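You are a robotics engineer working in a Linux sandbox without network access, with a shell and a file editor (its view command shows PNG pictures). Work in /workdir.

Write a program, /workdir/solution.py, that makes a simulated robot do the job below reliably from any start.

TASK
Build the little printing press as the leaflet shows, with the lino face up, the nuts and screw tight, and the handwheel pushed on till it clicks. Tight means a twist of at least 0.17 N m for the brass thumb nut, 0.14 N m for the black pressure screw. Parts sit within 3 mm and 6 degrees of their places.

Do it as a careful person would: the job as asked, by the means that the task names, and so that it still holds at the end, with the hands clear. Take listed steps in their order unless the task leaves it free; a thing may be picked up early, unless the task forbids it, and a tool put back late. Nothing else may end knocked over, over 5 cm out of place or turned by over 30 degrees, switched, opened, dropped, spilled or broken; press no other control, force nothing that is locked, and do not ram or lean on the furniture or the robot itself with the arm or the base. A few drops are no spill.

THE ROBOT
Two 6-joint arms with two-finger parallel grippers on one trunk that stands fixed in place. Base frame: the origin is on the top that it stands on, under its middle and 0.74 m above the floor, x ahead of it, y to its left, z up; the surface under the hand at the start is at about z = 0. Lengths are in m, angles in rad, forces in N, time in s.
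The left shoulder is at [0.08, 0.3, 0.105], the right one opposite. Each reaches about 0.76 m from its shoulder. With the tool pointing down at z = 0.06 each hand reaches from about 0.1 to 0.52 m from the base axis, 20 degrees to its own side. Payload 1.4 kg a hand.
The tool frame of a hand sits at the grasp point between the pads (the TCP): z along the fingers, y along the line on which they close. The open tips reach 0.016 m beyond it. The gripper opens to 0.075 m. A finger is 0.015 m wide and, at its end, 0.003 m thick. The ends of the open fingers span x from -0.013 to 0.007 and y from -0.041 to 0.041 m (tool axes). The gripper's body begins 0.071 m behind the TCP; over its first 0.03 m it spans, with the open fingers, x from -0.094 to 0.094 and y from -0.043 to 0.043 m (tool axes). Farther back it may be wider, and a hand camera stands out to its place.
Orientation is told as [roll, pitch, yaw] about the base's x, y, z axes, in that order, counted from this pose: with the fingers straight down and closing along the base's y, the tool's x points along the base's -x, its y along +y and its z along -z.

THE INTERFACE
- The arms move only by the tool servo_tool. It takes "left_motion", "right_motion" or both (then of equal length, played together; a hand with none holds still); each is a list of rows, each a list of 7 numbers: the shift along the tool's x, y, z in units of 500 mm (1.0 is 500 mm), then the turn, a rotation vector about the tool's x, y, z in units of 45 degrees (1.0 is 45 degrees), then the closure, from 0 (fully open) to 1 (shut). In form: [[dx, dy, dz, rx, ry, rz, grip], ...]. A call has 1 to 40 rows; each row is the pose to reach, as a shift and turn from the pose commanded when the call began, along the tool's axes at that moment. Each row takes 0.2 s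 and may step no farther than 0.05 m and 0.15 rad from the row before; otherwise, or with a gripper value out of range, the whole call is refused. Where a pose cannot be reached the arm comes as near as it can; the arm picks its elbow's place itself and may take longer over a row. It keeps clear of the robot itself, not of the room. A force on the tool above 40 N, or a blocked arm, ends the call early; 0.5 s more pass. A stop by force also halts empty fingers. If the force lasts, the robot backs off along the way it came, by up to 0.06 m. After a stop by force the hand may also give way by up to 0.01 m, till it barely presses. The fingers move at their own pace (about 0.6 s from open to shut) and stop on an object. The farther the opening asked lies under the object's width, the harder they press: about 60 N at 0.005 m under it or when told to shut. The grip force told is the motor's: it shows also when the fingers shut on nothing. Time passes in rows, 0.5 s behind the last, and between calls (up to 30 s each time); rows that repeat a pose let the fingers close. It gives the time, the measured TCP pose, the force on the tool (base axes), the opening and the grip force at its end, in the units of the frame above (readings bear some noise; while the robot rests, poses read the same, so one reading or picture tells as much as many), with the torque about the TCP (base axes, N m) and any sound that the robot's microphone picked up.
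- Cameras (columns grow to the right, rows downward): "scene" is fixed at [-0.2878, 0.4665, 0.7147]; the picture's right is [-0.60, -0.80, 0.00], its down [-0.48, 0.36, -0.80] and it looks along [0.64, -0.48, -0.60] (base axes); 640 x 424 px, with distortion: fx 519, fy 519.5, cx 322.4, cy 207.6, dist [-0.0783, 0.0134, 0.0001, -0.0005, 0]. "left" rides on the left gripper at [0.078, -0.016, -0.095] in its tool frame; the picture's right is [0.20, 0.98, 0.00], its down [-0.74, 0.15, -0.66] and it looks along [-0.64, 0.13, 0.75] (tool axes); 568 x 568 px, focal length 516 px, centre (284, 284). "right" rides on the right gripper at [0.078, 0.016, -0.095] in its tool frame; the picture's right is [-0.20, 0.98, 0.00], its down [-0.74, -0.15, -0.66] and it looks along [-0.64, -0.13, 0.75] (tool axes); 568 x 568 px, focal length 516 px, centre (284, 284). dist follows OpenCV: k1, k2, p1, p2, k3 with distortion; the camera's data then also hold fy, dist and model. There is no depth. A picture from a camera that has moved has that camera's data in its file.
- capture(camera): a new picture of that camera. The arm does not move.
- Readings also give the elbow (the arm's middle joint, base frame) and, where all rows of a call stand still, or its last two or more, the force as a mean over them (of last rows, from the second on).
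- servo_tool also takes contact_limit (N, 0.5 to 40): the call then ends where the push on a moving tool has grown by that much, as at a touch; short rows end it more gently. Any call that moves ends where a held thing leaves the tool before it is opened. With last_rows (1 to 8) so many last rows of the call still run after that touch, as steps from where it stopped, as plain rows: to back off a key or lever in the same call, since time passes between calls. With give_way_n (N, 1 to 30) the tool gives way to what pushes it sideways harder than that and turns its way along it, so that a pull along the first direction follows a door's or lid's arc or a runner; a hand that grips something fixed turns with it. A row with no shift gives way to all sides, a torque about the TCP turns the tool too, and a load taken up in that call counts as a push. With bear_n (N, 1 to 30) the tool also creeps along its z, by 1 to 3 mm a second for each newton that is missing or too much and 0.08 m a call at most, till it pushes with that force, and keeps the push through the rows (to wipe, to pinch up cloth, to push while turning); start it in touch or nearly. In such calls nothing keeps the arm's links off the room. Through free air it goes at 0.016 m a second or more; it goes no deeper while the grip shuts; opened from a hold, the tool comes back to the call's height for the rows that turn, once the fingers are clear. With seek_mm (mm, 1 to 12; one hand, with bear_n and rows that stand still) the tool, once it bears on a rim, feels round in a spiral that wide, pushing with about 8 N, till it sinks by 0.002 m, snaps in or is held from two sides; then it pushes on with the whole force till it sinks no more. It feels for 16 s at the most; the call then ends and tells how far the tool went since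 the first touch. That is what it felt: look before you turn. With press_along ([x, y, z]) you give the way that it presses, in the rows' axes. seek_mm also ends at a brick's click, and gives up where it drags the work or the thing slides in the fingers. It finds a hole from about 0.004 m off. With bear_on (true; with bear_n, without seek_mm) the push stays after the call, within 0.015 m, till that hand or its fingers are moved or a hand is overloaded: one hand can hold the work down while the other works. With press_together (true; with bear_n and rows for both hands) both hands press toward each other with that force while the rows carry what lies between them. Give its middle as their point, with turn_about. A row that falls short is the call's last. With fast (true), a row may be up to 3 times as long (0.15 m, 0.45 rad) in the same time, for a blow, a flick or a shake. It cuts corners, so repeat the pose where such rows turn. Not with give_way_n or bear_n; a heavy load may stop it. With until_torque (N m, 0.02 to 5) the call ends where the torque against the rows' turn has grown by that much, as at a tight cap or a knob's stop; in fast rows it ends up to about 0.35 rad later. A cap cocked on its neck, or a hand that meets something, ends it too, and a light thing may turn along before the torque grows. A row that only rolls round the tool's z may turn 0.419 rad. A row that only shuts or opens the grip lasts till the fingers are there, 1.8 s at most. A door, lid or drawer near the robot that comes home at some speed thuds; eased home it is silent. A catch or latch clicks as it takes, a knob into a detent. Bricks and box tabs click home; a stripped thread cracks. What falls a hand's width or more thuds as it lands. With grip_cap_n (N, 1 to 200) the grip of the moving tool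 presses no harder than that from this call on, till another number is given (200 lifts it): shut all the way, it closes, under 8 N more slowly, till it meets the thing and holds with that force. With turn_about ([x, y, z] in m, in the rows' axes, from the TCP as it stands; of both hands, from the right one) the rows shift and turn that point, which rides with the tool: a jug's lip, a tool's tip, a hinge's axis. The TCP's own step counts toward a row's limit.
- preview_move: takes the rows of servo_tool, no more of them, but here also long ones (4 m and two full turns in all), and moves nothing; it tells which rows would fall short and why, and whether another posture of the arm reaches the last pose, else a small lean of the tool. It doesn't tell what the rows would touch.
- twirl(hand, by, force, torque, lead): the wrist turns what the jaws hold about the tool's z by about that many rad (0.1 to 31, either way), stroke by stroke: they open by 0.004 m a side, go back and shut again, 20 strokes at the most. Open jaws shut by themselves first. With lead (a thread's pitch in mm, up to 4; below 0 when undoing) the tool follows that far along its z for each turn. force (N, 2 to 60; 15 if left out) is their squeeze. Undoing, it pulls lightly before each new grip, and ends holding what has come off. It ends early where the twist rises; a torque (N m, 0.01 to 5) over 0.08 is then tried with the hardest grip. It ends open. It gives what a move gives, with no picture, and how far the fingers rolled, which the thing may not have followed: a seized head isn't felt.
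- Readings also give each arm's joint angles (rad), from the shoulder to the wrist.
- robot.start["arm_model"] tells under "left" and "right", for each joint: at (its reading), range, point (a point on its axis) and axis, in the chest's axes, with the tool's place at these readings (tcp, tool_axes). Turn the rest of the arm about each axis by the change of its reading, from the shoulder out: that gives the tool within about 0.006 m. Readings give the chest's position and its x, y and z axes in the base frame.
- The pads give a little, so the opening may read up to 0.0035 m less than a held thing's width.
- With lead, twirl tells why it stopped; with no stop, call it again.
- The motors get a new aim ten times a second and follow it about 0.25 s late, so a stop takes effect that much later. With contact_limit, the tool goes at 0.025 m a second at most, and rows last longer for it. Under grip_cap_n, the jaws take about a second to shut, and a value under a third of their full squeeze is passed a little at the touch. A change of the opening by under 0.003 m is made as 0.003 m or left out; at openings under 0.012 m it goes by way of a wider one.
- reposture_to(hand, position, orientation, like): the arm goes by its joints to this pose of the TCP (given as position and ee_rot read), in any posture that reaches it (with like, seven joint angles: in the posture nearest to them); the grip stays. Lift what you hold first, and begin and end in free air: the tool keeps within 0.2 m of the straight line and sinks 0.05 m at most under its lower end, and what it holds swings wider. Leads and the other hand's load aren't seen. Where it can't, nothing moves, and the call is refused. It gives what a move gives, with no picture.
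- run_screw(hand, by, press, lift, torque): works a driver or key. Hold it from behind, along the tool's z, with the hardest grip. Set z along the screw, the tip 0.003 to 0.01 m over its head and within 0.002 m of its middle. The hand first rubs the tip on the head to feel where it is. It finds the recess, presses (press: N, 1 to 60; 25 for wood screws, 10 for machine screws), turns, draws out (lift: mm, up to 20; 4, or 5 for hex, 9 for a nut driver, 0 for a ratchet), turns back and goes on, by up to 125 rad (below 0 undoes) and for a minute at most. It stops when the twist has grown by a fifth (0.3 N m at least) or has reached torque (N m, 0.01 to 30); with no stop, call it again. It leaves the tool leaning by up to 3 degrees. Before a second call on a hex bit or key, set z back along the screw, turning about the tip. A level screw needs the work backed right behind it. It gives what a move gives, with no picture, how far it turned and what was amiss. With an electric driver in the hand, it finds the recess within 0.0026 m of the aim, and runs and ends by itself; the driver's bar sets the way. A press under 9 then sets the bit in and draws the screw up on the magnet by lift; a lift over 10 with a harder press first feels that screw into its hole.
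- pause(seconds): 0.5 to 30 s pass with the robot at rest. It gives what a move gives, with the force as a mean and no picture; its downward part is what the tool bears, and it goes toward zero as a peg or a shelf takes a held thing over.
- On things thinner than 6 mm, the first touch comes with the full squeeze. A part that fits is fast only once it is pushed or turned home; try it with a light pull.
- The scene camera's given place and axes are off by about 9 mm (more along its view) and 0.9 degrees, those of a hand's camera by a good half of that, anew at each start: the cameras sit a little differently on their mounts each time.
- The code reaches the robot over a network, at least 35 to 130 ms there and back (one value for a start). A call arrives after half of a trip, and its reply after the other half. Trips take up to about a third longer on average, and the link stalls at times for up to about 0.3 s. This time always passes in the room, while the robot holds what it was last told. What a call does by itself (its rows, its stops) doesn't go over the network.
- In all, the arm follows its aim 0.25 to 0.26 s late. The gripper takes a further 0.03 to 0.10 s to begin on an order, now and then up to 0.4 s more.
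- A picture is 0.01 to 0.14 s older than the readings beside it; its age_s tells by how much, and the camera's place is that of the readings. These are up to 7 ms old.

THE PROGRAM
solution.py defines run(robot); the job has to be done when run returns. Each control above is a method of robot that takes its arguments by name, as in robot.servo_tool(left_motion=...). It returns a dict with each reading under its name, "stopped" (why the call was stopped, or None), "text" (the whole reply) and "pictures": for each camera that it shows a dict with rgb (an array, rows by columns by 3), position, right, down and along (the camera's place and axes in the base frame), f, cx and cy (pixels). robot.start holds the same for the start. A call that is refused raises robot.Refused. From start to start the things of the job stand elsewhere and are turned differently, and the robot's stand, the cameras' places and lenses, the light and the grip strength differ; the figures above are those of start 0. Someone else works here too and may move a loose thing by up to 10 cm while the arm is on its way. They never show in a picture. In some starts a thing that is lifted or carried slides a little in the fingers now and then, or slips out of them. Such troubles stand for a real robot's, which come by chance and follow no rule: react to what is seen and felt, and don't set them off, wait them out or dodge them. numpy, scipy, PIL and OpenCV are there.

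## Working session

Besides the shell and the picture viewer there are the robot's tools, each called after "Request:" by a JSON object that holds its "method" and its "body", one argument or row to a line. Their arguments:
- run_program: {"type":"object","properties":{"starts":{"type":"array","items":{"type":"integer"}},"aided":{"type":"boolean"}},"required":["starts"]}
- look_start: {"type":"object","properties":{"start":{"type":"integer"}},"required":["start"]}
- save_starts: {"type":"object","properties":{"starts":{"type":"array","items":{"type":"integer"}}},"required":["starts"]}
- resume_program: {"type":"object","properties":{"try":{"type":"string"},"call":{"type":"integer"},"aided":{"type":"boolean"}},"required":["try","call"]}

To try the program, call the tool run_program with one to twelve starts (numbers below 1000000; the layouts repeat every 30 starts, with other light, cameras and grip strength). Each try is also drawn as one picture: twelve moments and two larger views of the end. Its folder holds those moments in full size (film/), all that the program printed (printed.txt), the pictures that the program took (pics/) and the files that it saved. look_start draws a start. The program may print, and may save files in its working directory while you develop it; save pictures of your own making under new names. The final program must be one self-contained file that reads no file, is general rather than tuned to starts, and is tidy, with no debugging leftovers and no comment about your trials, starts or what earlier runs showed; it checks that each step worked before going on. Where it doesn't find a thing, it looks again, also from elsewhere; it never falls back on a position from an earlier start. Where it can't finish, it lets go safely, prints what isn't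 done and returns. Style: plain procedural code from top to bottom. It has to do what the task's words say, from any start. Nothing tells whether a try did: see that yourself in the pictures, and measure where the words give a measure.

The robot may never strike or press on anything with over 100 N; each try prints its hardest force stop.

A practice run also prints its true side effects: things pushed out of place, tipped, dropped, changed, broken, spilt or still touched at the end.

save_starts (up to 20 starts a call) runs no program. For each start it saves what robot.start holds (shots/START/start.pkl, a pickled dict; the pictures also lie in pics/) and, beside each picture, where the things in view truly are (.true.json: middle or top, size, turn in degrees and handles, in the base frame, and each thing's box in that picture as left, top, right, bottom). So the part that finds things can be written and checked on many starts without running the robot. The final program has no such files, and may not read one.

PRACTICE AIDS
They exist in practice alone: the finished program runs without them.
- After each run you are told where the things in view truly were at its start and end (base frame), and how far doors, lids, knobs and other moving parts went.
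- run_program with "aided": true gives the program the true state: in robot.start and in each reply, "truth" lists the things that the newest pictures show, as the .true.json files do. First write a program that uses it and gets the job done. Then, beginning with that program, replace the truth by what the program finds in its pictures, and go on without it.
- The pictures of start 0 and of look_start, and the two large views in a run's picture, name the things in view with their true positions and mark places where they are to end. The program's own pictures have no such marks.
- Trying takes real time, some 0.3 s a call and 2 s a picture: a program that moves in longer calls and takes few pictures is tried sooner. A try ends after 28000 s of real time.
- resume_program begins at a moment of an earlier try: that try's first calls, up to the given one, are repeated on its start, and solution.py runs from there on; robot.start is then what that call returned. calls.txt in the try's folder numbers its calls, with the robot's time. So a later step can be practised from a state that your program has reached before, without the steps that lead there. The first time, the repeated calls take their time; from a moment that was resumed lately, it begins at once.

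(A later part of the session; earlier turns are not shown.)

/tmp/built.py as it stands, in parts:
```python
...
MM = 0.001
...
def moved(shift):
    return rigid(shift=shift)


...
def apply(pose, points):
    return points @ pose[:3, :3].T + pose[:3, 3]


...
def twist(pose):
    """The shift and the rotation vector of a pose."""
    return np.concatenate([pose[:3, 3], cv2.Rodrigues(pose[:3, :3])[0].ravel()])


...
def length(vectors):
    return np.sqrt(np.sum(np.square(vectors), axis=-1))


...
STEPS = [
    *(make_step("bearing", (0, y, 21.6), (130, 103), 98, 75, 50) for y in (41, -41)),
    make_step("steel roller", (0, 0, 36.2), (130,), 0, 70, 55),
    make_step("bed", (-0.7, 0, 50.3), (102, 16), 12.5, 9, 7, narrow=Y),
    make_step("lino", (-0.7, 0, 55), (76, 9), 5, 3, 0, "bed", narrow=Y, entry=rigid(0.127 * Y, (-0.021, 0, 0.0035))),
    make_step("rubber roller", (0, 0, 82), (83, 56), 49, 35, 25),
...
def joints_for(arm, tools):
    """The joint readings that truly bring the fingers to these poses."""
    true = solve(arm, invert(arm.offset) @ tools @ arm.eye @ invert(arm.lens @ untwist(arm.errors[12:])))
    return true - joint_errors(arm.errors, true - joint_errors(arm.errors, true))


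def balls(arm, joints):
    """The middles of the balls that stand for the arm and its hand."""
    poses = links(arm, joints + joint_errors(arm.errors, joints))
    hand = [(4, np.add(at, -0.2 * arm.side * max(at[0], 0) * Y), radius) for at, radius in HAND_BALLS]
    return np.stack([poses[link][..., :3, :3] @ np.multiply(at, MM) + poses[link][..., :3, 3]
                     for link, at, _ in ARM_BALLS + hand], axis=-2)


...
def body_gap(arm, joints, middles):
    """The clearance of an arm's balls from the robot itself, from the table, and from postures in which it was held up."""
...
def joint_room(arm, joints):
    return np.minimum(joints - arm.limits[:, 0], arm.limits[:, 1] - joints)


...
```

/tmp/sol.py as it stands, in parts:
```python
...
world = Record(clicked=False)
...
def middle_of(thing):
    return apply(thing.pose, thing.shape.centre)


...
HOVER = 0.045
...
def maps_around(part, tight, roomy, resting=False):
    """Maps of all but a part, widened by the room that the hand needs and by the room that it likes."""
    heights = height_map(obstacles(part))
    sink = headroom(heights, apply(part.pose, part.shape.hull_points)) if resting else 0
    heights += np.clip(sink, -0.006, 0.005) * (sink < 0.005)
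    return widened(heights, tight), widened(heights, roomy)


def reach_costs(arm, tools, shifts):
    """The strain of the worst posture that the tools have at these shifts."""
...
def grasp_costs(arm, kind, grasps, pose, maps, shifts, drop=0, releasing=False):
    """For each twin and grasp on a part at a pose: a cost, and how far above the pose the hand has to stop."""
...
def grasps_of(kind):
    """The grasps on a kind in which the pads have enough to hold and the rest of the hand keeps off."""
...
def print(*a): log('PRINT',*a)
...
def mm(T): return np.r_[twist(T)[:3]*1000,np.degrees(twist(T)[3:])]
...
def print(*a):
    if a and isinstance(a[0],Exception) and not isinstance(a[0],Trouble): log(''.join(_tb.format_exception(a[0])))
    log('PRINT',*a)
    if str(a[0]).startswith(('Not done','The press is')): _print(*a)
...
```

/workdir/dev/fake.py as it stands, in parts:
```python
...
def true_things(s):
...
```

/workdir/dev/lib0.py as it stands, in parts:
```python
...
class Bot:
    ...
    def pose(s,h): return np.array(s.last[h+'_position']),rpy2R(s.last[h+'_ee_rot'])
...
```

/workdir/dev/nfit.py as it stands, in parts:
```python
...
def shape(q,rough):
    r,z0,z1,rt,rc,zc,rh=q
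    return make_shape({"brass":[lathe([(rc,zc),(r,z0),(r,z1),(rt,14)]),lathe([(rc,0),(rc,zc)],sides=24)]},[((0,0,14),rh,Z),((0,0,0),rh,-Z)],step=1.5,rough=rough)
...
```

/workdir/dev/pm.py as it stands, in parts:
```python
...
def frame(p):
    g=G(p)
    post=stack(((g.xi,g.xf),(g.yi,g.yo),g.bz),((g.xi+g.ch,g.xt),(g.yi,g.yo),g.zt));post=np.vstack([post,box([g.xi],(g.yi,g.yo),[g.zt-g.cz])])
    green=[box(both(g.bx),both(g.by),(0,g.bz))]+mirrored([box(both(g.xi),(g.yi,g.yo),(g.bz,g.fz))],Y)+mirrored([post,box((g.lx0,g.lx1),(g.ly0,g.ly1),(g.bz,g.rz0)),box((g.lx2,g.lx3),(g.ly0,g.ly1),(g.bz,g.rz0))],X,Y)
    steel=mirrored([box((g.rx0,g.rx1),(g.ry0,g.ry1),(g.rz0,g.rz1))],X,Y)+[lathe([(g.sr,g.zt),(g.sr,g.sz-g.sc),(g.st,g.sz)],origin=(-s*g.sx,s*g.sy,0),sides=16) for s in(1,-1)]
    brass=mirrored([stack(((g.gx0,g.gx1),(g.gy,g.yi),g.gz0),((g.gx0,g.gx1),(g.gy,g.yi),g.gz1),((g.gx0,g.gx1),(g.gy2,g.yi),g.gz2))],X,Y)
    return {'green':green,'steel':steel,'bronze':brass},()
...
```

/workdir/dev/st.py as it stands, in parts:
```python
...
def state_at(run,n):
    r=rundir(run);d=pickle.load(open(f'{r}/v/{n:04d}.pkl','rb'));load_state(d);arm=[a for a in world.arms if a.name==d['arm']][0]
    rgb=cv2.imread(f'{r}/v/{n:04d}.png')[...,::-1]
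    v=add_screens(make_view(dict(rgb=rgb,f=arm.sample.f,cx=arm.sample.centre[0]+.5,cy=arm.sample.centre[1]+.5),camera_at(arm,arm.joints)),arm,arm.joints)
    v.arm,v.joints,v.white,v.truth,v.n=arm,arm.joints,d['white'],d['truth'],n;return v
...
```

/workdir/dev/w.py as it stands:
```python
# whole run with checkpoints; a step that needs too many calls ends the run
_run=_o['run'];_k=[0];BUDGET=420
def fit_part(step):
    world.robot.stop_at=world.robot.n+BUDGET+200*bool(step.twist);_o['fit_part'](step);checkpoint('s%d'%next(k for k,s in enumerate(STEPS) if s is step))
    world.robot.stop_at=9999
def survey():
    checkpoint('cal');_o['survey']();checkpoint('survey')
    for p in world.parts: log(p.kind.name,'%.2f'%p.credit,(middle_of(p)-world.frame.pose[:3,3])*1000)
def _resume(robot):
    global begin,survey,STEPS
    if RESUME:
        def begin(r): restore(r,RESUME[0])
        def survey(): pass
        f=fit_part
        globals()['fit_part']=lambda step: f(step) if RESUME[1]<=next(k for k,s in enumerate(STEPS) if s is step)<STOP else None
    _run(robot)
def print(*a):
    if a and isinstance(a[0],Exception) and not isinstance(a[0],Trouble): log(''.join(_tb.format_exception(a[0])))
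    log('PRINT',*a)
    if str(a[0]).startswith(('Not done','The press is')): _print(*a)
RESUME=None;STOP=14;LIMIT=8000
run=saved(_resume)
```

```bash
cd /workdir; cat src/c_vision.py src/c_with_search.py; cat dev/fake.py; cat dev/stop10.py dev/nolead.py; cat dev/p9.py
```

```text
# ---------------------------------------------------------------- pictures

def make_view(shot, pose):
    """A picture with its camera's pose. The image is scaled so that its grain is about one."""
    rgb = shot["rgb"].astype(np.float32)
    image = np.sqrt(cv2.GaussianBlur(rgb, (0, 0), 0.7) + 4)
    grain = np.median(length(image[:, 2:] - image[:, :-2]))
    return Record(rgb=rgb, image=image / max(grain, 0.05), pose=pose, f=shot["f"], size=np.array(rgb.shape[1::-1]),
                  centre=np.array([shot["cx"], shot["cy"]]) - 0.5, white=np.median(rgb, axis=(0, 1)),
                  screens=[], balls=np.zeros((0, 4)), maps={}, blurred={})


def project(view, points):
    """Pixels of points that are given in the camera's axes."""
    return points[..., :2] / np.maximum(points[..., 2:], 1e-3) * view.f + view.centre


def look_up(image, pixels):
    pixels = pixels.astype(np.float32).reshape(len(pixels), -1, 2)
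    return cv2.remap(image, pixels[..., 0], pixels[..., 1], cv2.INTER_LINEAR, borderMode=cv2.BORDER_REPLICATE)


def outline(shape, eye):
    """The edge samples that an eye sees on the shape alone."""
    towards = eye - shape.edges[:, :3]
    one, two = (np.sum(towards * shape.edges[:, k:k + 3], axis=1) > 0 for k in (6, 9))
    edges = shape.edges[(one ^ two) | (one & two & shape.sharp)]
    return edges[~hidden(shape, eye, edges[:, :3])]


def facing_skin(shape, eye):
    index = np.nonzero(np.sum(unit(eye - shape.skin[:, :3]) * shape.skin[:, 3:], axis=1) > 0.15)[0]
    return index[~hidden(shape, eye, shape.skin[index, :3])]


def in_sight(view, thing, points, screens):
    """Which points of a thing lie in the picture and behind none of the screens."""
    placed = apply(thing.pose, points)
    local = apply(invert(view.pose), placed)
    pixels = project(view, local)
    clear = (pixels > 4).all(1) & (pixels < view.size - 5).all(1) & (local[:, 2] > 0.02)
    eye = view.pose[:3, 3]
    rays, reach = unit(placed - eye), length(placed - eye)[:, None]
    ahead = rays @ (view.balls[:, :3] - eye).T
    clear &= ~((length(view.balls[:, :3] - eye) ** 2 - ahead ** 2 < view.balls[:, 3] ** 2) & (ahead > 0) & (ahead < reach)).any(1)
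    for screen in screens:
        middle = apply(screen.pose, screen.shape.centre) - eye
        near = clear & (middle @ middle - (rays @ middle) ** 2 < (screen.shape.radius + 2 * MM) ** 2)
        if screen is not thing and near.any():
            back = invert(screen.pose)
            clear[near] = ~hidden(screen.shape, apply(back, eye), apply(back, placed[near]), screen.swell)
    return clear


def screens_of(view, things):
    """What may hide something in a view: the given things, and the hands as they stood then."""
    return list(things) + [Record(shape=shape, pose=view.pose @ pose, swell=swell) for shape, pose, swell in view.screens]


def edge_pixels(view, relative, edges):
    """Camera points, pixels and image normals of edge samples."""
    points = apply(relative, edges[:, :3])
    pixels = project(view, points)
    along = unit(project(view, points + 0.1 * MM * edges[:, 3:6] @ relative[:3, :3].T) - pixels)
    return points, pixels, along[:, ::-1] * [1, -1]


def seen_edges(view, thing, things):
    edges = outline(thing.shape, apply(invert(thing.pose), view.pose[:3, 3]))
    return edges[in_sight(view, thing, edges[:, :3], screens_of(view, things))]


def coarseness(view, shape, points):
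    """How many pixels a shape's knurls span in a picture."""
    return int(np.clip(shape.rough * view.f / points[:, 2].mean() + 0.5, 1, 4))


def match_edges(view, pixels, normals, width, coarse):
    """For each sample: the offset to the likeliest edge across it, in units of coarse pixels, and how good that edge is."""
    if coarse not in view.blurred:
        view.blurred[coarse] = cv2.GaussianBlur(view.image, (0, 0), 0.01 + 0.7 * np.sqrt(coarse ** 2 - 1))
    reach = int(max(3, 2.5 * width))
    offsets = np.arange(-reach - 1, reach + 1.01, 0.5)
    line = pixels[:, None] + offsets[:, None] * normals[:, None] * coarse
    aside = normals[:, None, ::-1] * [coarse, -coarse]
    strands = [look_up(view.blurred[coarse], line + k * aside) for k in (-2, 0, 2)]
    profile = sum(strands) / 3
    across = length(profile[:, 3:-1] - profile[:, 1:-3])
    along = length((strands[2] - strands[0])[:, 2:-2]) / 4
    offsets = offsets[2:-2]
    peak = np.zeros_like(across)
    peak[:, 1:-1] = (across[:, 1:-1] > across[:, :-2]) & (across[:, 1:-1] >= across[:, 2:])
    worth = peak * across ** 2 / (across ** 2 + 2 + 2 * along ** 2) * np.exp(-0.5 * (offsets / width) ** 2)
    best, rows = worth.argmax(1).clip(1, len(offsets) - 2), np.arange(len(pixels))
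    a, b, c = (across[rows, best + k] for k in (-1, 0, 1))
    return offsets[best] + 0.25 * np.clip((a - c) / np.minimum(a - 2 * b + c, -1e-6), -2, 2), worth[rows, best]


def tie(first, on_first, second, on_second, spread):
    """A belief that two places coincide, within spread (mm and degrees, in their own axes)."""
    return first, on_first, second, on_second, 1 / (np.array(spread) * np.repeat([MM, PI / 180], 3))


def adjust(free, sights, ties, things, widths):
    """Moves the free views and things till the edges of all sights (view, thing) lie on the pictures' edges.

    Gives the covariance of the first of them, in its own axes."""
    place = {id(item): slice(6 * k, 6 * k + 6) for k, item in enumerate(free)}

    def spread_out(*parts):
        rows = np.zeros((len(parts[0][1]), 6 * len(free)))
        for item, columns in parts:
            if id(item) in place:
                rows[:, place[id(item)]] += columns
        return rows

    for round_, width in enumerate(widths):
        if round_ % 2 == 0:
            samples = [seen_edges(view, thing, things) for view, thing in sights]
        slopes, misses, worths = [np.zeros((0, 6 * len(free)))], [[]], [[]]
        for (view, thing), edges in zip(sights, samples):
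            if len(edges) < 6:
                continue
            relative = invert(view.pose) @ thing.pose
            points, pixels, normals = edge_pixels(view, relative, edges)
            coarse = coarseness(view, thing.shape, points)
            miss, worth = match_edges(view, pixels, normals, width, coarse)
            pull = np.c_[normals, -np.sum(normals * points[:, :2], axis=1) / points[:, 2]] * view.f / coarse / points[:, 2:]
            own = pull @ relative[:3, :3]
            slopes.append(spread_out((thing, np.c_[own, np.cross(edges[:, :3], own)]),
                                     (view, -np.c_[pull, np.cross(points, pull)])))
            misses.append(miss)
            worths.append(worth / max(1, width / 1.5) ** 2)
        slopes, misses, worths = np.vstack(slopes), np.concatenate(misses), np.concatenate(worths)
        stiffness, drive = np.eye(6 * len(free)) * 1e-3, np.zeros(6 * len(free))
        for first, on_first, second, on_second, weights in ties:
            rows = weights[:, None] * spread_out((first, -adjoint(invert(on_first))), (second, adjoint(invert(on_second))))
            stiffness += rows.T @ rows
            drive -= rows.T @ (weights * twist(invert(first.pose @ on_first) @ second.pose @ on_second))
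        step = np.zeros(6 * len(free))
        for _ in range(4):
            weighted = slopes.T * (worths / (1 + ((misses - slopes @ step) / (0.5 * width)) ** 2))
            step = np.linalg.solve(weighted @ slopes + stiffness, weighted @ misses + drive)
        for item in free:
            item.pose = item.pose @ untwist(step[place[id(item)]])
    return invert(weighted @ slopes + stiffness)[:6, :6]


def fit_score(view, thing, things):
    """How well the picture bears out a thing's edges, most of all its silhouette, and the share of them in sight."""
    eye = apply(invert(thing.pose), view.pose[:3, 3])
    whole = outline(thing.shape, eye)
    edges = whole[in_sight(view, thing, whole[:, :3], screens_of(view, things))]
    if len(edges) < 12:
        return 0, 0
    points, pixels, normals = edge_pixels(view, invert(view.pose) @ thing.pose, edges)
    misses, worths = match_edges(view, pixels, normals, 3, coarseness(view, thing.shape, points))
    hits = worths * (np.abs(misses) < 1.2)
    rim = np.prod([np.sum((eye - edges[:, :3]) * edges[:, k:k + 3], axis=1) for k in (6, 9)], axis=0) < 0
    present = np.average(np.minimum(hits / 0.5, 1), weights=0.3 + rim)
    return 0.4 * hits.sum() / (worths.sum() + 0.1) + 0.6 * present, len(edges) / len(whole)

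# ---------------------------------------------------------------- searching pictures

TINTS = ["green", "bronze", "brass", "black", "red", "steel", "wood", "print"]
BORDER = 100


def ramp(values, none, full):
    return np.clip((values - none) / (full - none), 0, 1)


def tint_fits(view, colours):
    """For each tint, how well the colours fit it."""
    red, light, blue = np.moveaxis(np.log((colours + 3) / (view.white + 3)), -1, 0)
    warm, yellow = red - light, light - blue
    plain = ramp(np.abs(warm - 0.03) + np.abs(yellow) + 0.06 * np.minimum(light, 0), 0.22, 0.1)
    return [ramp(warm, -0.08, -0.2), ramp(yellow, 0.3, 0.55) * ramp(yellow - warm, 0.05, 0.25),
            ramp(yellow, 0.3, 0.5) * ramp(yellow - 1.6 * warm, -0.05, 0.2), plain * ramp(light, -0.25, -0.6),
            ramp(warm - yellow, 0.15, 0.45), plain * ramp(light, -1.3, -0.7), ramp(warm, 0.12, 0.25) * ramp(yellow, 0.1, 0.25),
            ramp(warm, 0.015, 0.05) * ramp(yellow, 0.2, 0.11)]


def tint_score(view, thing, things):
    """How well the picture bears out a thing's colours."""
    shape = thing.shape
    index = facing_skin(shape, apply(invert(thing.pose), view.pose[:3, 3]))
    index = index[in_sight(view, thing, shape.skin[index, :3], screens_of(view, things))]
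    if len(index) < 4:
        return 0
    pixels = project(view, apply(invert(view.pose) @ thing.pose, shape.skin[index, :3]))
    fits = tint_fits(view, look_up(cv2.blur(view.rgb, (3, 3)), pixels)[:, 0])
    return np.mean([fits[TINTS.index(tint)][k] for k, tint in enumerate(shape.tint[index])])


def edge_maps(view, size):
    """For eight directions, how clearly an edge runs by each pixel."""
    small = cv2.resize(view.image, size, interpolation=cv2.INTER_AREA)
    right, down = cv2.Sobel(small, -1, 1, 0) / 8, cv2.Sobel(small, -1, 0, 1) / 8
    cosine, sine = (right ** 2 - down ** 2).sum(2), (2 * right * down).sum(2)
    power = np.hypot(cosine, sine) + 1e-6
    crest = np.maximum(np.sqrt(power) - 0.8 * cv2.blur(np.sqrt(power), (7, 7)), 0) ** 2
    fits = [np.maximum(0, (cosine * np.cos(turn) + sine * np.sin(turn)) / power) ** 2 for turn in np.arange(8) * PI / 4]
    return [cv2.GaussianBlur(cv2.dilate(fit * crest / (crest + 0.25), np.ones((3, 3))), (0, 0), 0.8) for fit in fits]


def feature_maps(view, shrink):
    """Edge and tint maps at a reduced size, with a neutral value on the fingers and round the picture."""
    if shrink not in view.maps:
        size = tuple(view.size // shrink)
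        maps = np.array(edge_maps(view, size) + tint_fits(view, cv2.resize(view.rgb, size, interpolation=cv2.INTER_AREA)), np.float32)
        covered = np.zeros(size[::-1], np.uint8)
        for shape, pose, _ in view.screens[:1]:
            for solid in shape.solids:
                cv2.fillConvexPoly(covered, cv2.convexHull((project(view, apply(pose, solid)) / shrink).astype(np.int32)), 1)
        maps[:, cv2.dilate(covered, np.ones((3, 3))) > 0] = 0.3
        view.maps[shrink] = np.pad(maps, ((0, 0), (BORDER, BORDER), (BORDER, BORDER)), constant_values=0.3)
    return view.maps[shrink]


def features(shape, eye):
    """A sample of the edges and skin that show from about this eye: points, edge directions and tint channels."""
    way = eye - shape.centre
    key = (*np.round(unit(way) * 8), length(way) < 4 * shape.radius)
    if key not in shape.outlines:
        chance = np.random.default_rng(0)
        edges, skin = outline(shape, eye), facing_skin(shape, eye)
        edges, skin = edges[np.resize(chance.permutation(len(edges)), 72)], np.resize(chance.permutation(skin), 24)
        shape.outlines[key] = (np.vstack([edges[:, :3], shape.skin[skin, :3]]), edges[:, 3:6],
                               [8 + TINTS.index(tint) for tint in shape.tint[skin]])
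    return shape.outlines[key]


def slide(view, shape, poses, reach, coarsest=3):
    """Shifts each pose by up to reach pixels to where it fits the picture best. Gives (score, pose), best first."""
    relative = invert(view.pose) @ poses
    middles = apply_all(relative, shape.centre[None])[:, 0]
    shrink = 2 ** int(np.clip(np.log2(shape.radius * view.f / length(middles[0]) / 13), 1, coarsest))
    points, directions, tints = map(np.array, zip(*[features(shape, invert(pose)[:3, 3]) for pose in relative]))
    pixels = project(view, apply_all(relative, points))
    along = project(view, apply_all(relative, points[:, :72] + 0.1 * MM * directions)) - pixels[:, :72]
    channels = np.hstack([np.round(np.arctan2(along[..., 1], along[..., 0]) * 8 / PI + 4).astype(int) % 8, tints])
    maps, reach = feature_maps(view, shrink), int(reach / shrink) + 1
    windows = np.lib.stride_tricks.sliding_window_view(maps, (2 * reach + 1,) * 2, axis=(1, 2))
    corners = (((pixels + 0.5) / shrink).astype(int) + BORDER - reach).clip(0, np.array(windows.shape[2:0:-1]) - 1)
    found = []
    for pose, middle, channel, corner in zip(relative, middles, channels, corners):
        scores = windows[channel, corner[:, 1], corner[:, 0]].mean(0)
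        shift = np.array(np.unravel_index(scores.argmax(), scores.shape))[::-1] - reach
        ray = np.append(middle[:2] / middle[2] + shift * shrink / view.f, 1)
        found.append((scores.max(), view.pose @ rigid(np.cross(unit(middle), unit(ray))) @ pose))
    return sorted(found, key=lambda entry: -entry[0])


def likely_shifts(view, things, screens, reach):
    """The three shifts of up to reach that best bring the edges of some things, taken together, onto the picture's."""
    seen = [edge_pixels(view, invert(view.pose) @ thing.pose, seen_edges(view, thing, screens)) for thing in things]
    points, _, normals = map(np.vstack, zip(*seen))
    if len(points) < 12:
        return []
    chosen = np.random.default_rng(0).permutation(len(points))[:250]
    points, normals = points[chosen], normals[chosen]
    across = np.linspace(-reach, reach, 2 * int(np.clip(reach * view.f / np.median(points[:, 2]) / 3, 2, 16)) + 1)
    shifts = box(across, across, np.linspace(-reach, reach, 9))
    maps = feature_maps(view, 2)
    cells = ((project(view, points + shifts[:, None]) + 0.5) / 2 + BORDER).astype(int).clip(0, maps.shape[1] - 1)
    channels = np.round(np.arctan2(normals[:, 1], normals[:, 0]) * 8 / PI).astype(int) % 8
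    scores = maps[channels, cells[..., 1], cells[..., 0]].mean(1) - 0.03 * (length(shifts) / reach) ** 2
    best = []
    for _ in range(3):
        best.append(shifts[scores.argmax()])
        scores[length(shifts - best[-1]) < reach / 3] = -1
    return [view.pose[:3, :3] @ shift for shift in best]


def resting(shape, up, height=0):
    """The pose of a shape that rests this way up, with its middle over the origin."""
    pose = rigid(unit(np.cross(up, Z) + 1e-6 * X) * angle_between(up, Z)) @ moved(-shape.centre)
    return moved((height - apply(pose, shape.corners)[:, 2].min()) * Z) @ pose


def rest_poses(kind, ups, step=10):
    """The different looking poses of a kind on a level top."""
    poses = []
    for up in ups:
        upright = abs(up @ kind.axis) > 0.99
        turns = np.arange(0, 360 / len(kind.twins) if upright else 360, 360 if upright and kind.round else step)
        poses += list(spin(2, np.radians(turns)) @ resting(kind.shape, up))
    return np.array(poses)


def search(view, kind, height, wanted):
    """Likely poses of a kind on a top at this height, at the places that are wanted. Gives (score, pose), best first."""
    found = []
    poses, eye = rest_poses(kind, kind.ups), view.pose[:3, 3]
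    fitting = feature_maps(view, 4)[8 + TINTS.index(kind.tint), BORDER:, BORDER:]
    for pixel in itertools.product(range(55, view.size[0], 92), range(55, 400, 92)):
        ray = view.pose[:3, :3] @ np.append((pixel - view.centre) / view.f, 1)
        place = eye + ray * (eye[2] - height - kind.shape.centre[2]) / max(-ray[2], 0.01)
        column, row = np.array(pixel) // 4
        if wanted(place) and (fitting[max(row - 14, 0):row + 14, max(column - 14, 0):column + 14] > 0.45).sum() > 8:
            found += slide(view, kind.shape, moved((*place[:2], height)) @ poses, 52)[:3]
    return sorted(found, key=lambda entry: -entry[0])
# kinematic stand-in for the simulator, with a plain renderer
from dv import *
from lay import layout
NAMES={'bronze fork bearing':'bearing','black pressure block':'block','steel roller':'steel roller','black rubber roller':'rubber roller','press bed':'bed','lino block':'lino','steel yoke':'yoke','green bridge plate':'bridge','brass thumb nut':'nut','black pressure screw':'screw','red handwheel':'handwheel'}
G=build('a','b','c','d');globals().update(G)
KINDS=make_kinds();KINDS['frame']=make_kind('frame',frame_shape(),'green',[Z],[]);BOARD=board_shape()
def truth_pose(t):
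    k=KINDS[NAMES[t['name']]];y=np.radians(t['yaw']);R=rigid(Z*(y+PI/2));n=k.name
    if n in('steel roller','rubber roller','handwheel'): R=np.eye(4)
    elif t['tilt']>3: R=R@rigid(X*np.radians(t['tilt']))
    if n=='bearing' and t['tilt']>60 and t['centre'][2]>0.0175-0.006*(t['centre'][0]<0.16): R=rigid(Z*y)@rigid(Y*PI/2)
    P=moved(t['centre'])@R@moved(-k.shape.centre)
    return k,P
def true_things(s):
    F,T=layout(s);F=moved([F[0],F[1],0.006]);P=[]
    for t in T:
        if t['name'] in NAMES:
            k,pose=truth_pose(t)
            if not any(p.kind is k and length(p.pose[:3,3]-pose[:3,3])<0.005 for p in P): P.append(Record(kind=k,shape=k.shape,pose=pose))
    for n,at in dict(block=(.12,.07,0),lino=(-.2,.15,-.006),screw=(.1,.25,0),bearing=(-.2,.08,-.006),bridge=(.085,-.1,0),nut=(.05,-.34,0)).items():
        k=KINDS[n]
        if sum(p.kind is k for p in P)<1+(n in('block','bearing','nut')): P.append(Record(kind=k,shape=k.shape,pose=F@moved(at)@resting(k.shape,k.ups[0])))
    k=KINDS['rubber roller']
    if not any(p.kind is k for p in P): P.append(Record(kind=k,shape=k.shape,pose=F@moved((-.03,-.195,.02))))
    return F,P
COL=dict(green=(20,70,45),steel=(150,145,135),bronze=(130,80,35),brass=(170,140,50),black=(18,18,20),red=(150,25,20),wood=(190,155,105),print=(150,140,125),grey=(105,105,102))
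def render(cam,things,f=516.4):
    uv=np.stack(np.meshgrid(np.arange(568.),np.arange(568.)),-1);D=np.dstack([(uv-283.5)/f,np.ones((568,568))]).astype(np.float32)
    W=D@cam[:3,:3].T;zb=np.where(W[...,2]<-1e-3,-cam[2,3]/np.minimum(W[...,2],-1e-3),9);im=np.zeros((568,568,3))+(175,140,95)
    for t in things:
        rel=invert(cam)@t.pose;back=invert(rel);ends=list(t.shape.first)+[None]
        for i,sol in enumerate(t.shape.solids):
            p=apply(rel,sol)
            if p[:,2].max()<0.01: continue
            u=p[:,:2]/np.maximum(p[:,2:],0.005)*f+283.5;a=np.floor(u.min(0)).clip(0,568).astype(int);b=np.ceil(u.max(0)+1).clip(0,568).astype(int)
            if (b<=a).any(): continue
            sl=np.s_[a[1]:b[1],a[0]:b[0]];pl=t.shape.planes[ends[i]:ends[i+1]].astype(np.float32);n=pl[:,:3]@back[:3,:3].astype(np.float32)
            s=D[sl]@n.T;s[np.abs(s)<1e-9]=1e-9;m=-(pl[:,:3]@back[:3,3]+pl[:,3]).astype(np.float32)/s;e=np.where(s<0,m,0);k=e.argmax(2);e=e.max(2);hit=(e<np.where(s>0,m,9).min(2))&(e<zb[sl])&(e>0.005)
            tint=t.shape.tint[np.abs((t.shape.skin[:,:3]@pl[:,:3].T+pl[:,3]).max(1)).argmin()]
            sh=0.7+0.42*(pl[:,:3]@t.pose[:3,:3].T)@unit(np.array([-.5,.35,.8]));zb[sl][hit]=e[hit];im[sl][hit]=sh[k[hit],None]*COL[tint]
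    return (cv2.GaussianBlur(im,(0,0),0.8)+np.random.normal(0,1.5,im.shape)).clip(0,255).astype(np.uint8)
class Fake:
    fake=True
    class Refused(Exception): pass
    def __init__(s,n,blind=False):
        rng=s.rng=np.random.default_rng(n);st=pickle.load(open(f'/workdir/shots/{n%30}/start.pkl','rb'));s.A={};s.blind=blind;s.rows=0;s.calls=-2;s.pics=0;s.warned=set()
        F,s.parts=true_things(n);s.fix=[Record(shape=KINDS['frame'].shape,pose=F,kind=KINDS['frame']),Record(shape=BOARD,pose=F,kind=Record(name='board'))];s.F=F;s.seats=[]
        for h in('left','right'):
            a=s.A[h]=make_arm(st,h);a.joints=solve(a,read_pose(st,h));a.cmd=links(a,a.joints+rng.normal(0,.003,6))[-1];a.opening=0.075
            a.errors=rng.normal(size=18)*([.03]*6+[.03]*6+[.003,.003,.005]+[.004]*3);a.eye=a.lens@untwist(a.errors[12:]);a.force=np.zeros(3)
        s.start={**st,**s.read(),'pictures':{h:s.capture(h)['pictures'][h] for h in s.A}}
    def read(s,text='',stopped=None):
        r=dict(text=text,stopped=stopped)
        for h,a in s.A.items():
            P=links(a,a.joints)[-1];L=P@TOOL_DOWN
            r.update({h+'_position':P[:3,3].round(4),h+'_ee_rot':np.round([np.arctan2(L[2,1],L[2,2]),-np.arcsin(L[2,0]),np.arctan2(L[1,0],L[0,0])],3),h+'_gripper_width':a.opening,h+'_wrist_force':a.force,h+'_wrist_torque':np.zeros(3),h+'_grasp_force':0})
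        return r
    def capture(s,camera):
        a=s.A[camera];s.pics+=1;s.calls+=1;C=links(a,a.joints)[-1]@a.lens
        hands=[Record(shape=fingers_shape(round(b.opening*1000)) if b is a else hand_shape(b.side,5*round(b.opening*200)),pose=tool_at(b,b.joints)) for b in s.A.values()]
        s.last=render(camera_at(a,a.joints),s.fix+s.parts+hands)
        return dict(pictures={camera:dict(rgb=s.last,position=C[:3,3],right=C[:3,0],down=C[:3,1],along=C[:3,2],f=516.4,cx=284.,cy=284.)})
    def pause(s,seconds): return s.read()
    def watch(s,a):
        T=tool_at(a,a.joints)
        for t in s.fix+s.parts:
            if t is a.held: continue
            for nm,sh,P in [('hand',hand_shape(a.side,5*int(np.ceil(a.opening*200))),T)]+([(a.held.kind.name,a.held.shape,a.held.pose)] if a.held else []):
                g=gap(t.shape,t.pose,sh,P,0.001)
                if g<-0.002 and (nm,t.kind.name) not in s.warned: s.warned.add((nm,t.kind.name));print('  !! %d %s %s hits %s by %.1f'%(s.calls,a.name,nm,t.kind.name,-g*1000))
    def fingers(s,a,want):
        T=tool_at(a,a.joints)
        if a.held and want>a.opening+0.001:
            p,a.held=a.held,None;a.opening=want
            for kind,seat in s.seats:
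                if kind==p.kind.name:
                    for tw in p.kind.twins:
                        d=invert(s.F@seat)@p.pose@tw;e=apply(d,p.shape.centre)-p.shape.centre;ax=Y if kind=='handwheel' else Z
                        if length(np.cross(e,ax))<0.003+0.003*(kind=='lino') and abs(e@ax)<0.06 and (angle_between(d[:3,:3]@p.kind.axis,p.kind.axis) if p.kind.round else length(twist(d)[3:]))<0.16: p.pose=s.F@seat;return
            up=max([u for v in p.kind.ups for u in(v,-v)],key=lambda u:(p.pose[:3,:3]@u)[2]) if not p.kind.round else min([p.kind.axis,-p.kind.axis,unit(p.pose[2,:3]-p.kind.axis*(p.pose[2,:3]@p.kind.axis))],key=lambda u:-(p.pose[:3,:3]@u)[2])
            c=apply(p.pose,p.shape.centre);w=p.pose[:3,:3]@up;p.pose=turned_about(c,unit(np.cross(w,Z))*angle_between(w,Z))@p.pose
            l=c-s.F[:3,3];dz=(0.006 if -.17<l[0]<.13 and abs(l[1])<.38 else 0)-apply(p.pose,p.shape.corners)[:,2].min();p.pose=moved(dz*Z)@p.pose;print('  (put %s down, drop %.0f)'%(p.kind.name,-dz*1000));return
        if a.held: return
        if want<a.opening:
            for p in s.parts:
                q=apply(invert(T)@p.pose,np.vstack([p.shape.hull_points,p.shape.skin[:,:3]]));q=q[(q[:,0]<0.008)&(q[:,0]>-0.006-0.9*(0.016-q[:,2]))&(q[:,2]<0.016)&(q[:,2]>-0.035)&(abs(q[:,1])<a.opening/2+0.001)]
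                if len(q) and np.ptp(q[:,1])>want:
                    a.opening=np.ptp(q[:,1]);a.held=p;p.grasp=moved(-Y*(q[:,1].max()+q[:,1].min())/2)@invert(T)@p.pose;p.pose=T@p.grasp;return
        a.opening=want
    def servo_tool(s,left_motion=None,right_motion=None,**kw):
        a=s.A['left' if left_motion else 'right'];rows=np.array(left_motion or right_motion);assert 0<len(rows)<=40 and np.isfinite(rows).all();s.rows+=len(rows);s.calls+=1
        P=[a.cmd]+[a.cmd@untwist(r[:6]*([.5]*3+[PI/4]*3)) for r in rows];text=''
        for u,v in zip(P,P[1:]):
            d=twist(invert(u)@v)
            if length(d[:3])>0.05 or length(d[3:])>0.15: raise s.Refused('step %s'%d)
        for k,(r,T) in enumerate(zip(rows,P[1:])):
            q=solve(a,T)
            if not ((q>a.limits[:,0]-[0,0,.4,0,.3,0])&(q<a.limits[:,1]+[0,0,0,0,.3,0])).all(): print('  !! out of reach',q);text='out of reach';break
            a.cmd=T;pl=np.array([4.2,9,8,8,6,6])*1e-3;a.joints=(q+0.3*(a.joints.clip(q-pl,q+pl)-q) if (np.abs(q-a.joints)<5*pl).all() else a.joints.clip(q-pl,q+pl))+s.rng.normal(0,0.0004,6)
            if a.held:
                a.held.pose=tool_at(a,a.joints)@a.held.grasp
                for kind,seat in s.seats:
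                    ax=-Y if kind=='handwheel' else Z;e=apply(a.held.pose,a.held.shape.centre)-apply(s.F@seat,a.held.shape.centre)
                    if kind==a.held.kind.name and length(np.cross(e,ax))<0.004 and -0.05<e@ax<0:
                        a.joints=solve(a,moved(-ax*(e@ax))@T);a.held.pose=tool_at(a,a.joints)@a.held.grasp
            s.fingers(a,0.075*(1-r[6]))
            if k%2==0: s.watch(a)
        return s.read(text)
if __name__=='__main__':
    import subprocess
    src=''.join(open(f).read() for f in sorted(glob.glob('/workdir/src/*.py')))+''.join('\n\n'+open('/workdir/dev/'+f).read() for f in sys.argv[2:])
    open('/tmp/sol.py','w').write(src)
    for n in sys.argv[1].split(','):
        g={'__name__':'sol'};exec(compile(src,'/tmp/sol.py','exec'),g);r=Fake(int(n));r.seats=[(t.name,t.entry) for t in g['STEPS']];print('== start',n);g['run'](r);print('rows',r.rows,'pictures',r.pics)
STEPS=STEPS[:10]
def lead_for(arm,point,force): return joints_for(arm,moved(force*0.0022)@tool_of(arm))-arm.joints
from fake import *
G=build();globals().update(G);K=make_kinds();FR=make_kind('frame',frame_shape(),'green',[Z],[]);SUR=surroundings_shape()
for s in map(int,sys.argv[1].split(',')):
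    st=pickle.load(open(f'/workdir/shots/{s}/start.pkl','rb'));world.arms=[make_arm(st,h) for h in('left','right')];take(st);F,P=true_things(s);t0=time.time();world.failures=[];G["doubt"]=lambda p:0
    world.frame=make_thing(FR.shape,F,FR);world.fixtures=[world.frame,make_thing(BOARD,F),make_thing(SUR,F)];world.parts=[make_thing(K[p.kind.name].shape,p.pose,K[p.kind.name]) for p in P];o=[]
    for step in STEPS:
        k=K[step.name];p=[p for p in world.parts if p.kind is k and p.state=='loose'][0];w=''
        for it in range(5):
            try: arm,g,downs=plan(p,step,2.5+it)
            except Trouble: w+='NONE';break
            w+=arm.name[0].upper()
            if downs: p.pose=downs[0];continue
            one=Record(poses=g.pose[None],widths=[g.width],openings=[g.opening]);c,d=seat_costs(arm,k,one,step,maps_around(p,1,4));t=c[:,0].argmin();T=step.entry@k.twins[t]@g.pose
            w+='%.0f/%.0f/%.0f'%(g.cost,np.degrees(np.arccos(-T[2,2])),d[t,0]*1000)+'!'*int(g.width<12)
            if len(sys.argv)>2: print(k.name,w,'tcp',T[:3,3]*1000,'z',T[:3,2].round(2),'x',T[:3,0].round(2),g.width)
            break
        p.state='fitted';p.step=step;p.pose=F@step.seat;o.append(w)
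    print(s,(F[:2,3]*100).round(),*o,'%.0fs'%(time.time()-t0),flush=True)
```

```bash
cd /workdir/dev; export OMP_NUM_THREADS=1 OPENBLAS_NUM_THREADS=1; W=170 ./lg 029:6 480 520 "plan|examine|refit|fingers|held|PRINT"; cat > y1.py <<'EOF'
from ds import *
v=state_at('029:6',int(sys.argv[1]))
for p in world.parts:
    if p.state=='fitted': p.step=min((s for s in STEPS if s.name==p.kind.name),key=lambda s:length((world.frame.pose@s.seat-p.pose)[:3,3]))
    print(p.kind.name,p.state,(middle_of(p)*1000).round(),mm(p.pose)[3:])
p=[p for p in world.parts if p.kind.name=='bearing' and p.state=='loose'][0]
kind,grasps=p.kind,grasps_of(p.kind)
near=maps_around(p,2,8,True)
for arm in world.arms:
    c,s=grasp_costs(arm,kind,grasps,p.pose,near,[HOVER*Z,0*Z],8*MM)
    print(arm.name,np.isfinite(c).sum(),c.min())
    tools=(p.pose@kind.twins)[:,None]@grasps.poses
    r=reach_costs(arm,tools,[HOVER*Z,0*Z]);print('reach',np.isfinite(r).sum())
    for t,g in sorted(zip(*np.nonzero(np.isfinite(c))),key=lambda k:c[k])[:6]: print(c[t,g],s[t,g],mm(grasps.poses[g]),tools[t,g][:3,2].round(2),tools[t,g][:3,1].round(2))
EOF
ls ../runs/029_start6*/v | tail -60 | grep pkl | tr '\n' ' '
```

```text
480 PRINT the right arm finds no free way
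484 examine bearing 1.34 0.92/1.00/0.84 [-183.3 357.5 -1.1 5 -20.9 24.1]
484 plan bearing right cost 5.4 w 18 [-5.4 0 36.3 0 150 0] 0
492 PRINT the right arm finds no free way
496 examine bearing 1.34 0.92/1.00/0.82 [-183.3 357.7 -0.8 5 -21 24.1]
496 plan bearing left cost 6.4 w 18 [12.7 0 26.1 0 -135 -0] 0
499 refit True 0.96/1.00/0.74 [-184.3 356.9 -1.5 5 -20.7 24.7]
501 refit True 0.97/1.00/0.83 [-184 356.9 -1.1 5 -20.8 24.5]
503 fingers 0 -> 17.5
505 held 0.97 [12.7 -0.1 26.6 0.1 -135 -0.3]
0515.pkl 0517.pkl 0518.pkl 0527.pkl 0531.pkl 0534.pkl 0536.pkl 0540.pkl 0545.pkl 0546.pkl 0548.pkl 0549.pkl 0551.pkl 0552.pkl 0563.pkl 0565.pkl 0568.pkl 0570.pkl 0574.pkl 0579.pkl 0580.pkl 0585.pkl 0586.pkl 0588.pkl 0589.pkl 0596.pkl 0599.pkl 0602.pkl 0604.pkl 0608.pkl 
```

```bash
cd /workdir/dev; export OMP_NUM_THREADS=1 OPENBLAS_NUM_THREADS=1; python y1.py 496; python - <<'EOF'
import sys;sys.path.insert(0,'/workdir/dev')
from fake import *
F,P=true_things(6)
for p in P:
    if p.kind.name=='bearing': print(apply(p.pose,p.shape.centre),np.degrees(twist(p.pose)[3:]),apply(p.pose,p.shape.corners)[:,2].min())
EOF
```

```text
bearing fitted [326. -49.  47.] [-0.1 -0.2 -1.8]
yoke loose [349.  76.  19.] [-3.  -5.5 -2.1]
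rubber roller loose [ 290. -290.   19.] [-2.6  5.6 -3.1]
steel roller loose [ 199. -295.   28.] [ 1.6 -0.8 -1.6]
screw loose [420. 137.  20.] [110.3 -25.  106. ]
nut loose [ 320. -396.   14.] [-0.  -0.2  3.3]
block loose [457. 214.  15.] [ 4.1 -0.5  1.6]
handwheel loose [ 261. -404.   36.] [-0.9  2.5 -1.6]
bed loose [340. 211.  18.] [-0.1  0.7 -2. ]
block loose [267.  27.  14.] [ 0.1 -1.3 66.6]
lino loose [163. 202.  16.] [ 0.7  0.4 52.8]
bridge loose [ 374. -304.   26.] [-0.2  0.2 39.6]
nut loose [ 387. -435.   17.] [-0.3 -0.4  3.8]
bearing loose [147. 271.  22.] [  4.6 -20.9  22.3]
left 61 0.9397788826980703
reach 100
0.9397788826980703 0.0 [  15.5    0.    17.9    0.  -135.     0. ] [-0.37 -0.15 -0.92] [-0.38  0.92  0.01]
1.1078079152432052 0.0 [  14.1    0.    18.9    0.  -142.5    0. ] [-0.26 -0.1  -0.96] [-0.38  0.92  0.01]
1.2148589951938882 0.001790938782505691 [  16.7    0.    16.7    0.  -127.5    0. ] [-0.48 -0.19 -0.86] [-0.38  0.92  0.01]
1.3197525271303663 0.002517358399927616 [  12.7    0.    15.1    0.  -135.     0. ] [-0.37 -0.15 -0.92] [-0.38  0.92  0.01]
1.475527255951246 0.005212077870965004 [  13.5    0.    14.3    0.  -127.5    0. ] [-0.48 -0.19 -0.86] [-0.38  0.92  0.01]
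1.5054567113721318 0.002402767539024353 [  11.7    0.    15.7    0.  -142.5    0. ] [-0.26 -0.1  -0.96] [-0.38  0.92  0.01]
right 0 inf
reach 0
[0.258 0.113 0.024] [  0.   0. -42.] 0.005999999999999998
[0.144 0.274 0.02 ] [   6.571  -29.638 -152.474] -6.0768722945383786e-05
```

```bash
cd /workdir/dev; export OMP_NUM_THREADS=1 OPENBLAS_NUM_THREADS=1; sed -i 's/^kind,grasps=p.kind/if len(sys.argv)>2: p.pose=rigid(np.radians([6.571,-29.638,-152.474]));p.pose=moved(np.array([0.144,0.274,0.02])-middle_of(p))@p.pose\nkind,grasps=p.kind/' y1.py; python y1.py 496 1 | tail -18; ls /tmp/w; grep -n "bearing" /tmp/w/log.txt | tail -20
```

```text
bearing fitted [326. -49.  47.] [-0.1 -0.2 -1.8]
yoke loose [349.  76.  19.] [-3.  -5.5 -2.1]
rubber roller loose [ 290. -290.   19.] [-2.6  5.6 -3.1]
steel roller loose [ 199. -295.   28.] [ 1.6 -0.8 -1.6]
screw loose [420. 137.  20.] [110.3 -25.  106. ]
nut loose [ 320. -396.   14.] [-0.  -0.2  3.3]
block loose [457. 214.  15.] [ 4.1 -0.5  1.6]
handwheel loose [ 261. -404.   36.] [-0.9  2.5 -1.6]
bed loose [340. 211.  18.] [-0.1  0.7 -2. ]
block loose [267.  27.  14.] [ 0.1 -1.3 66.6]
lino loose [163. 202.  16.] [ 0.7  0.4 52.8]
bridge loose [ 374. -304.   26.] [-0.2  0.2 39.6]
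nut loose [ 387. -435.   17.] [-0.3 -0.4  3.8]
bearing loose [147. 271.  22.] [  4.6 -20.9  22.3]
left 0 inf
reach 0
right 0 inf
reach 0
ck_cal.pkl
ck_s0.pkl
ck_s1.pkl
ck_s2.pkl
ck_s3.pkl
ck_s4.pkl
ck_s5.pkl
ck_s6.pkl
ck_s7.pkl
ck_s8.pkl
ck_s9.pkl
ck_survey.pkl
log.txt
o
v
74:226 PRINT there is no way to take the bearing
75:230 examine bearing 1.21 0.87/1.00/0.90 [-183.7  348.6   -3.9  -21.2   -4.2   25.1]
76:230 examine bearing 0.53 0.69/1.00/0.65 [-163.3  334.    46.1   93.3  -38.6   89.9]
77:234 examine bearing 1.25 0.89/0.99/0.96 [-183.2  348.4   -2.   -21.5   -4.9   24.6]
78:234 PRINT there is no way to take the bearing
79:240 examine bearing 1.22 0.91/1.00/0.97 [-183.4  348.4   -2.1  -21.5   -4.9   24.7]
80:242 examine bearing 1.28 0.97/1.00/0.99 [-183.2  348.1   -2.   -21.8   -4.7   24.7]
81:242 PRINT there is no way to take the bearing
82:250 examine bearing 1.24 0.98/0.99/0.97 [-183.4  348.3   -2.1  -21.6   -4.9   24.6]
83:250 PRINT there is no way to take the bearing
84:256 examine bearing 1.19 0.98/0.99/0.98 [-183.4  348.3   -1.9  -21.6   -4.9   24.6]
85:258 examine bearing 1.16 0.96/1.00/0.94 [-183.   348.    -1.9  -21.8   -4.7   24.7]
86:258 PRINT there is no way to take the bearing
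87:261 examine bearing 1.12 0.71/1.00/0.93 [-175.5  329.2   13.8   17.8  -68.  -147.3]
88:261 examine bearing 0.00 0.31/1.00/0.70 [-204.5  415.1  -24.5   82.4   16.5   16. ]
89:264 examine bearing 1.08 0.92/1.00/0.96 [-183.5  348.5   -2.3  -21.5   -4.9   24.8]
90:266 examine bearing 1.05 0.90/1.00/0.95 [-183.4  348.    -2.   -21.7   -4.7   24.7]
91:266 PRINT there is no way to take the bearing
92:266 PRINT the bearing could not be fitted
93:267 PRINT Not done: fit the bearing, fit the steel roller, fit the bed, fit the lino, fit the rubber roller, fit the block, fit the block, fit the yoke, fit the bridge
```

```bash
cd /workdir/dev; export OMP_NUM_THREADS=1 OPENBLAS_NUM_THREADS=1; cat >> y1.py <<'EOF'
arm=world.arms[0]
tools=((p.pose@kind.twins)[:,None]@grasps.poses).reshape(-1,4,4)
tools=tools[tools[:,2,2]<-0.3]
res=[]
for sh in (0,HOVER):
    j=joints_for(arm,moved(sh*Z)@tools);room=joint_room(arm,j);m=balls(arm,j);g=body_gap(arm,j,m)
    res.append((room,g))
ok=np.minimum(res[0][0],res[1][0]).min(1);g=np.minimum(res[0][1],res[1][1])
for k in np.argsort(-np.nan_to_num(np.minimum(ok*0.2,g),nan=-9))[:10]: print(tools[k][:3,2].round(2),tools[k][:3,1].round(2),res[0][0][k].round(2),res[1][0][k].round(2),res[0][1][k].round(3),res[1][1][k].round(3))
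print(arm.limits)
EOF
python y1.py 496 1 | tail -17
```

```text
reach 0
[-0.34  0.72 -0.6 ] [0.91 0.42 0.  ] [2.2  1.58 0.8  0.19 0.93 1.88] [2.2  1.72 0.84 0.01 0.93 1.88] -0.003 -0.002
[-0.34  0.72 -0.6 ] [0.91 0.42 0.  ] [2.2  1.58 0.8  0.19 0.93 1.88] [2.2  1.72 0.84 0.01 0.93 1.88] -0.003 -0.002
[-0.34  0.72 -0.6 ] [0.91 0.42 0.  ] [2.2  1.58 0.78 0.21 0.93 1.88] [2.2  1.72 0.82 0.03 0.93 1.88] -0.005 -0.005
[-0.34  0.72 -0.6 ] [0.91 0.42 0.  ] [2.2  1.58 0.78 0.21 0.93 1.88] [2.2  1.72 0.82 0.03 0.93 1.88] -0.005 -0.005
[-0.62 -0.54 -0.56] [-0.39  0.84 -0.37] [2.23 1.57 0.81 0.16 0.86 1.81] [ 2.23  1.71  0.85 -0.02  0.86  1.81] -0.004 -0.006
[-0.62 -0.54 -0.56] [-0.39  0.84 -0.37] [2.23 1.57 0.83 0.14 0.86 1.81] [ 2.23  1.71  0.87 -0.03  0.86  1.81] -0.003 -0.003
[-0.34  0.72 -0.6 ] [0.91 0.42 0.  ] [2.2  1.61 0.79 0.17 0.93 1.88] [ 2.2   1.75  0.84 -0.01  0.93  1.88] -0.002 -0.007
[-0.34  0.72 -0.6 ] [0.91 0.42 0.  ] [2.2  1.61 0.79 0.17 0.93 1.88] [ 2.2   1.75  0.84 -0.01  0.93  1.88] -0.002 -0.007
[-0.3   0.65 -0.7 ] [0.91 0.42 0.  ] [2.21 1.69 0.75 0.27 0.95 1.84] [2.21 1.77 0.81 0.08 0.95 1.84] -0.007 -0.004
[-0.3   0.65 -0.7 ] [0.91 0.42 0.  ] [2.21 1.69 0.75 0.27 0.95 1.84] [2.21 1.77 0.81 0.08 0.95 1.84] -0.007 -0.004
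[[-3.019  2.583]
 [-1.536  2.059]
 [ 0.5    3.054]
 [-1.536  1.536]
 [ 0.4    2.742]
 [-2.059  2.059]]
```

```bash
cd /tmp/w; export OMP_NUM_THREADS=1 OPENBLAS_NUM_THREADS=1; (mkdir -p /tmp/w2; cd /tmp/w2; timeout 560 python /workdir/dev/fake.py 22 spy.py w.py nolead.py > out.txt 2>&1 &) ; timeout 560 python /workdir/dev/fake.py 15 spy.py w.py stop10.py nolead.py; grep -c . log.txt; grep PRINT log.txt | head -20; sleep 60; cat /tmp/w2/out.txt; grep -E "PRINT|Error" /tmp/w2/log.txt | head
```

```text
== start 15
  !! 94 left hand hits frame by 6.5
  !! 95 left bearing hits frame by 2.0
  !! 118 left hand hits board by 2.9
  !! 118 left bearing hits board by 2.6
  (put bearing down, drop -10)
  !! 233 left lino hits board by 2.9
  !! out of reach [-0.8 -1.2  2.3  1.5  0.6 -2.2]
  !! 265 right hand hits lino by 2.6
  !! 353 left block hits board by 2.8
  (put block down, drop -9)
  !! 412 left yoke hits block by 2.2
  !! 426 right bridge hits board by 4.5
  !! 439 right bridge hits frame by 3.5
The press is built.
real 133 s cpu 130 s calls 450
rows 3572 pictures 133
234
450 PRINT The press is built.
547 PRINT the fingers did not close well on the nut
561 PRINT the nut is not seen in its place
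696 PRINT the fingers did not close well on the nut
709 PRINT the nut is not seen in its place
```

```bash
cd /tmp/w; sed -n 14,60p log.txt | cut -c1-190; cat /tmp/w2/out.txt
```

```text
69 plan bearing left cost 3.7 w 18 [  7.1  -0.   34.7 166.3   0.  -68.9] 0
72 refit True 0.84/0.78/0.96 [-220.6  254.5   -6.    -0.1    0.1   60.9]
73   glide [ 0.7 -0.4  0.6]
74 refit True 0.81/1.00/0.96 [-220.4  254.8   -5.9    0.    -0.1   61. ]
75   press [-0.1 -0.   0.2] F [0. 0. 0.]
76 fingers 0 -> 18.0
78 held 0.85 [   7.     0.1   34.8 -166.5    0.    67.9]
81   glide [-0.4 -0.2 -0.7]
85 measure True 0.84/0.78:0.97 0.84/0.57:0.91 [ -0.6  40.7 151.2  -0.3  -0.2 180. ] grasp [ 6.6 -0.  34.6]
86   glide [ 0.  -0.4 -0.1]
88 measure True 0.82/0.76:0.97 0.82/0.52:0.91 [   0.    40.7  124.5   -0.2    0.1 -180. ] grasp [ 6.6 -0.1 34.6]
89   glide [0.1 0.2 0.2]
90   press [-0.2  0.1 -4.4] F [0. 0. 0.]
90 tap 1.8 [ 0.1 -0.2  0. ] [-0.1 -0.1 92.1]
94 advance short -4.2 F [0. 0. 0.]
95   press [ 0.5 -0.1 -0.1] F [0. 0. 0.]
95 sunk [ 0.4 -0.3  7.3]
102 seat bearing True 0.88/0.63/0.93 [ 0.  40.9 21.6 -0.1 -0.1 -0.2] 
102 checkpoint s0 sim 0 real 50
105 examine bearing 1.41 0.95/1.00/0.95 [-186.4  330.1   -5.9   -0.1   -0.2  169.1]
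105 plan bearing left cost 5.4 w 18 [  0.4   0.   21.2 178.5   0.   23.5] 12
108 refit True 0.92/1.00/0.97 [-186.4  330.    -5.9   -0.     0.1  169. ]
109   glide [ 0.9 -0.4  0.2]
110 refit True 0.92/1.00/0.97 [-186.4  330.    -5.7   -0.1    0.   169.1]
111   press [ 0.1 -0.3  0.5] F [0. 0. 0.]
112 fingers 0 -> 18.1
114 held 0.86 [   0.3   -0.    21.2 -178.4   -0.   -23.8]
118 advance short -3.8 F [0. 0. 0.]
123 examine bearing 1.43 0.98/0.95/0.98 [-130.6  151.6   -0.    -0.     0.    60. ]
123 plan bearing right cost 2.5 w 18 [ -2.    0.   30.    0.  142.5  -0. ] 0
127 refit True 0.86/0.92/0.94 [-130.5  152.2    0.2   -0.    -0.    59.9]
128   glide [-1.2  0.   0.1]
129 refit True 0.86/1.00/0.94 [-130.5  152.2    0.2   -0.    -0.    59.9]
130   press [-0.3  0.1 -0. ] F [0. 0. 0.]
131 fingers 0 -> 18.1
133 held 0.86 [ -1.9   0.1  30.   -0.2 142.4  -0.3]
135   glide [0.3 0.  0.5]
140 measure True 0.77/0.74:0.96 0.96/0.51:0.93 [  0.4 -40.8 151.9   0.2  -0.1   0.1] grasp [-1.9  0.  29.9]
141   glide [0.2 0.1 0.5]
143 measure True 0.76/0.74:0.98 0.95/0.45:0.93 [  0.3 -40.8 125.    0.2  -0.    0. ] grasp [-1.9  0.  29.9]
144   glide [-0.2  0.4  0.2]
145   press [ 0.1 -0.3 -3.9] F [0. 0. 0.]
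145 tap 1.8 [-0.1 -0.   0. ] [ 0.1 -0.3 92.6]
149 advance short -3.7 F [0. 0. 0.]
150   press [0.8 0.5 0.5] F [0. 0. 0.]
150 sunk [0.8 0.2 6.7]
157 seat bearing True 0.88/0.94/0.90 [  0.1 -41.   21.5   0.1  -0.2   0. ] 
```

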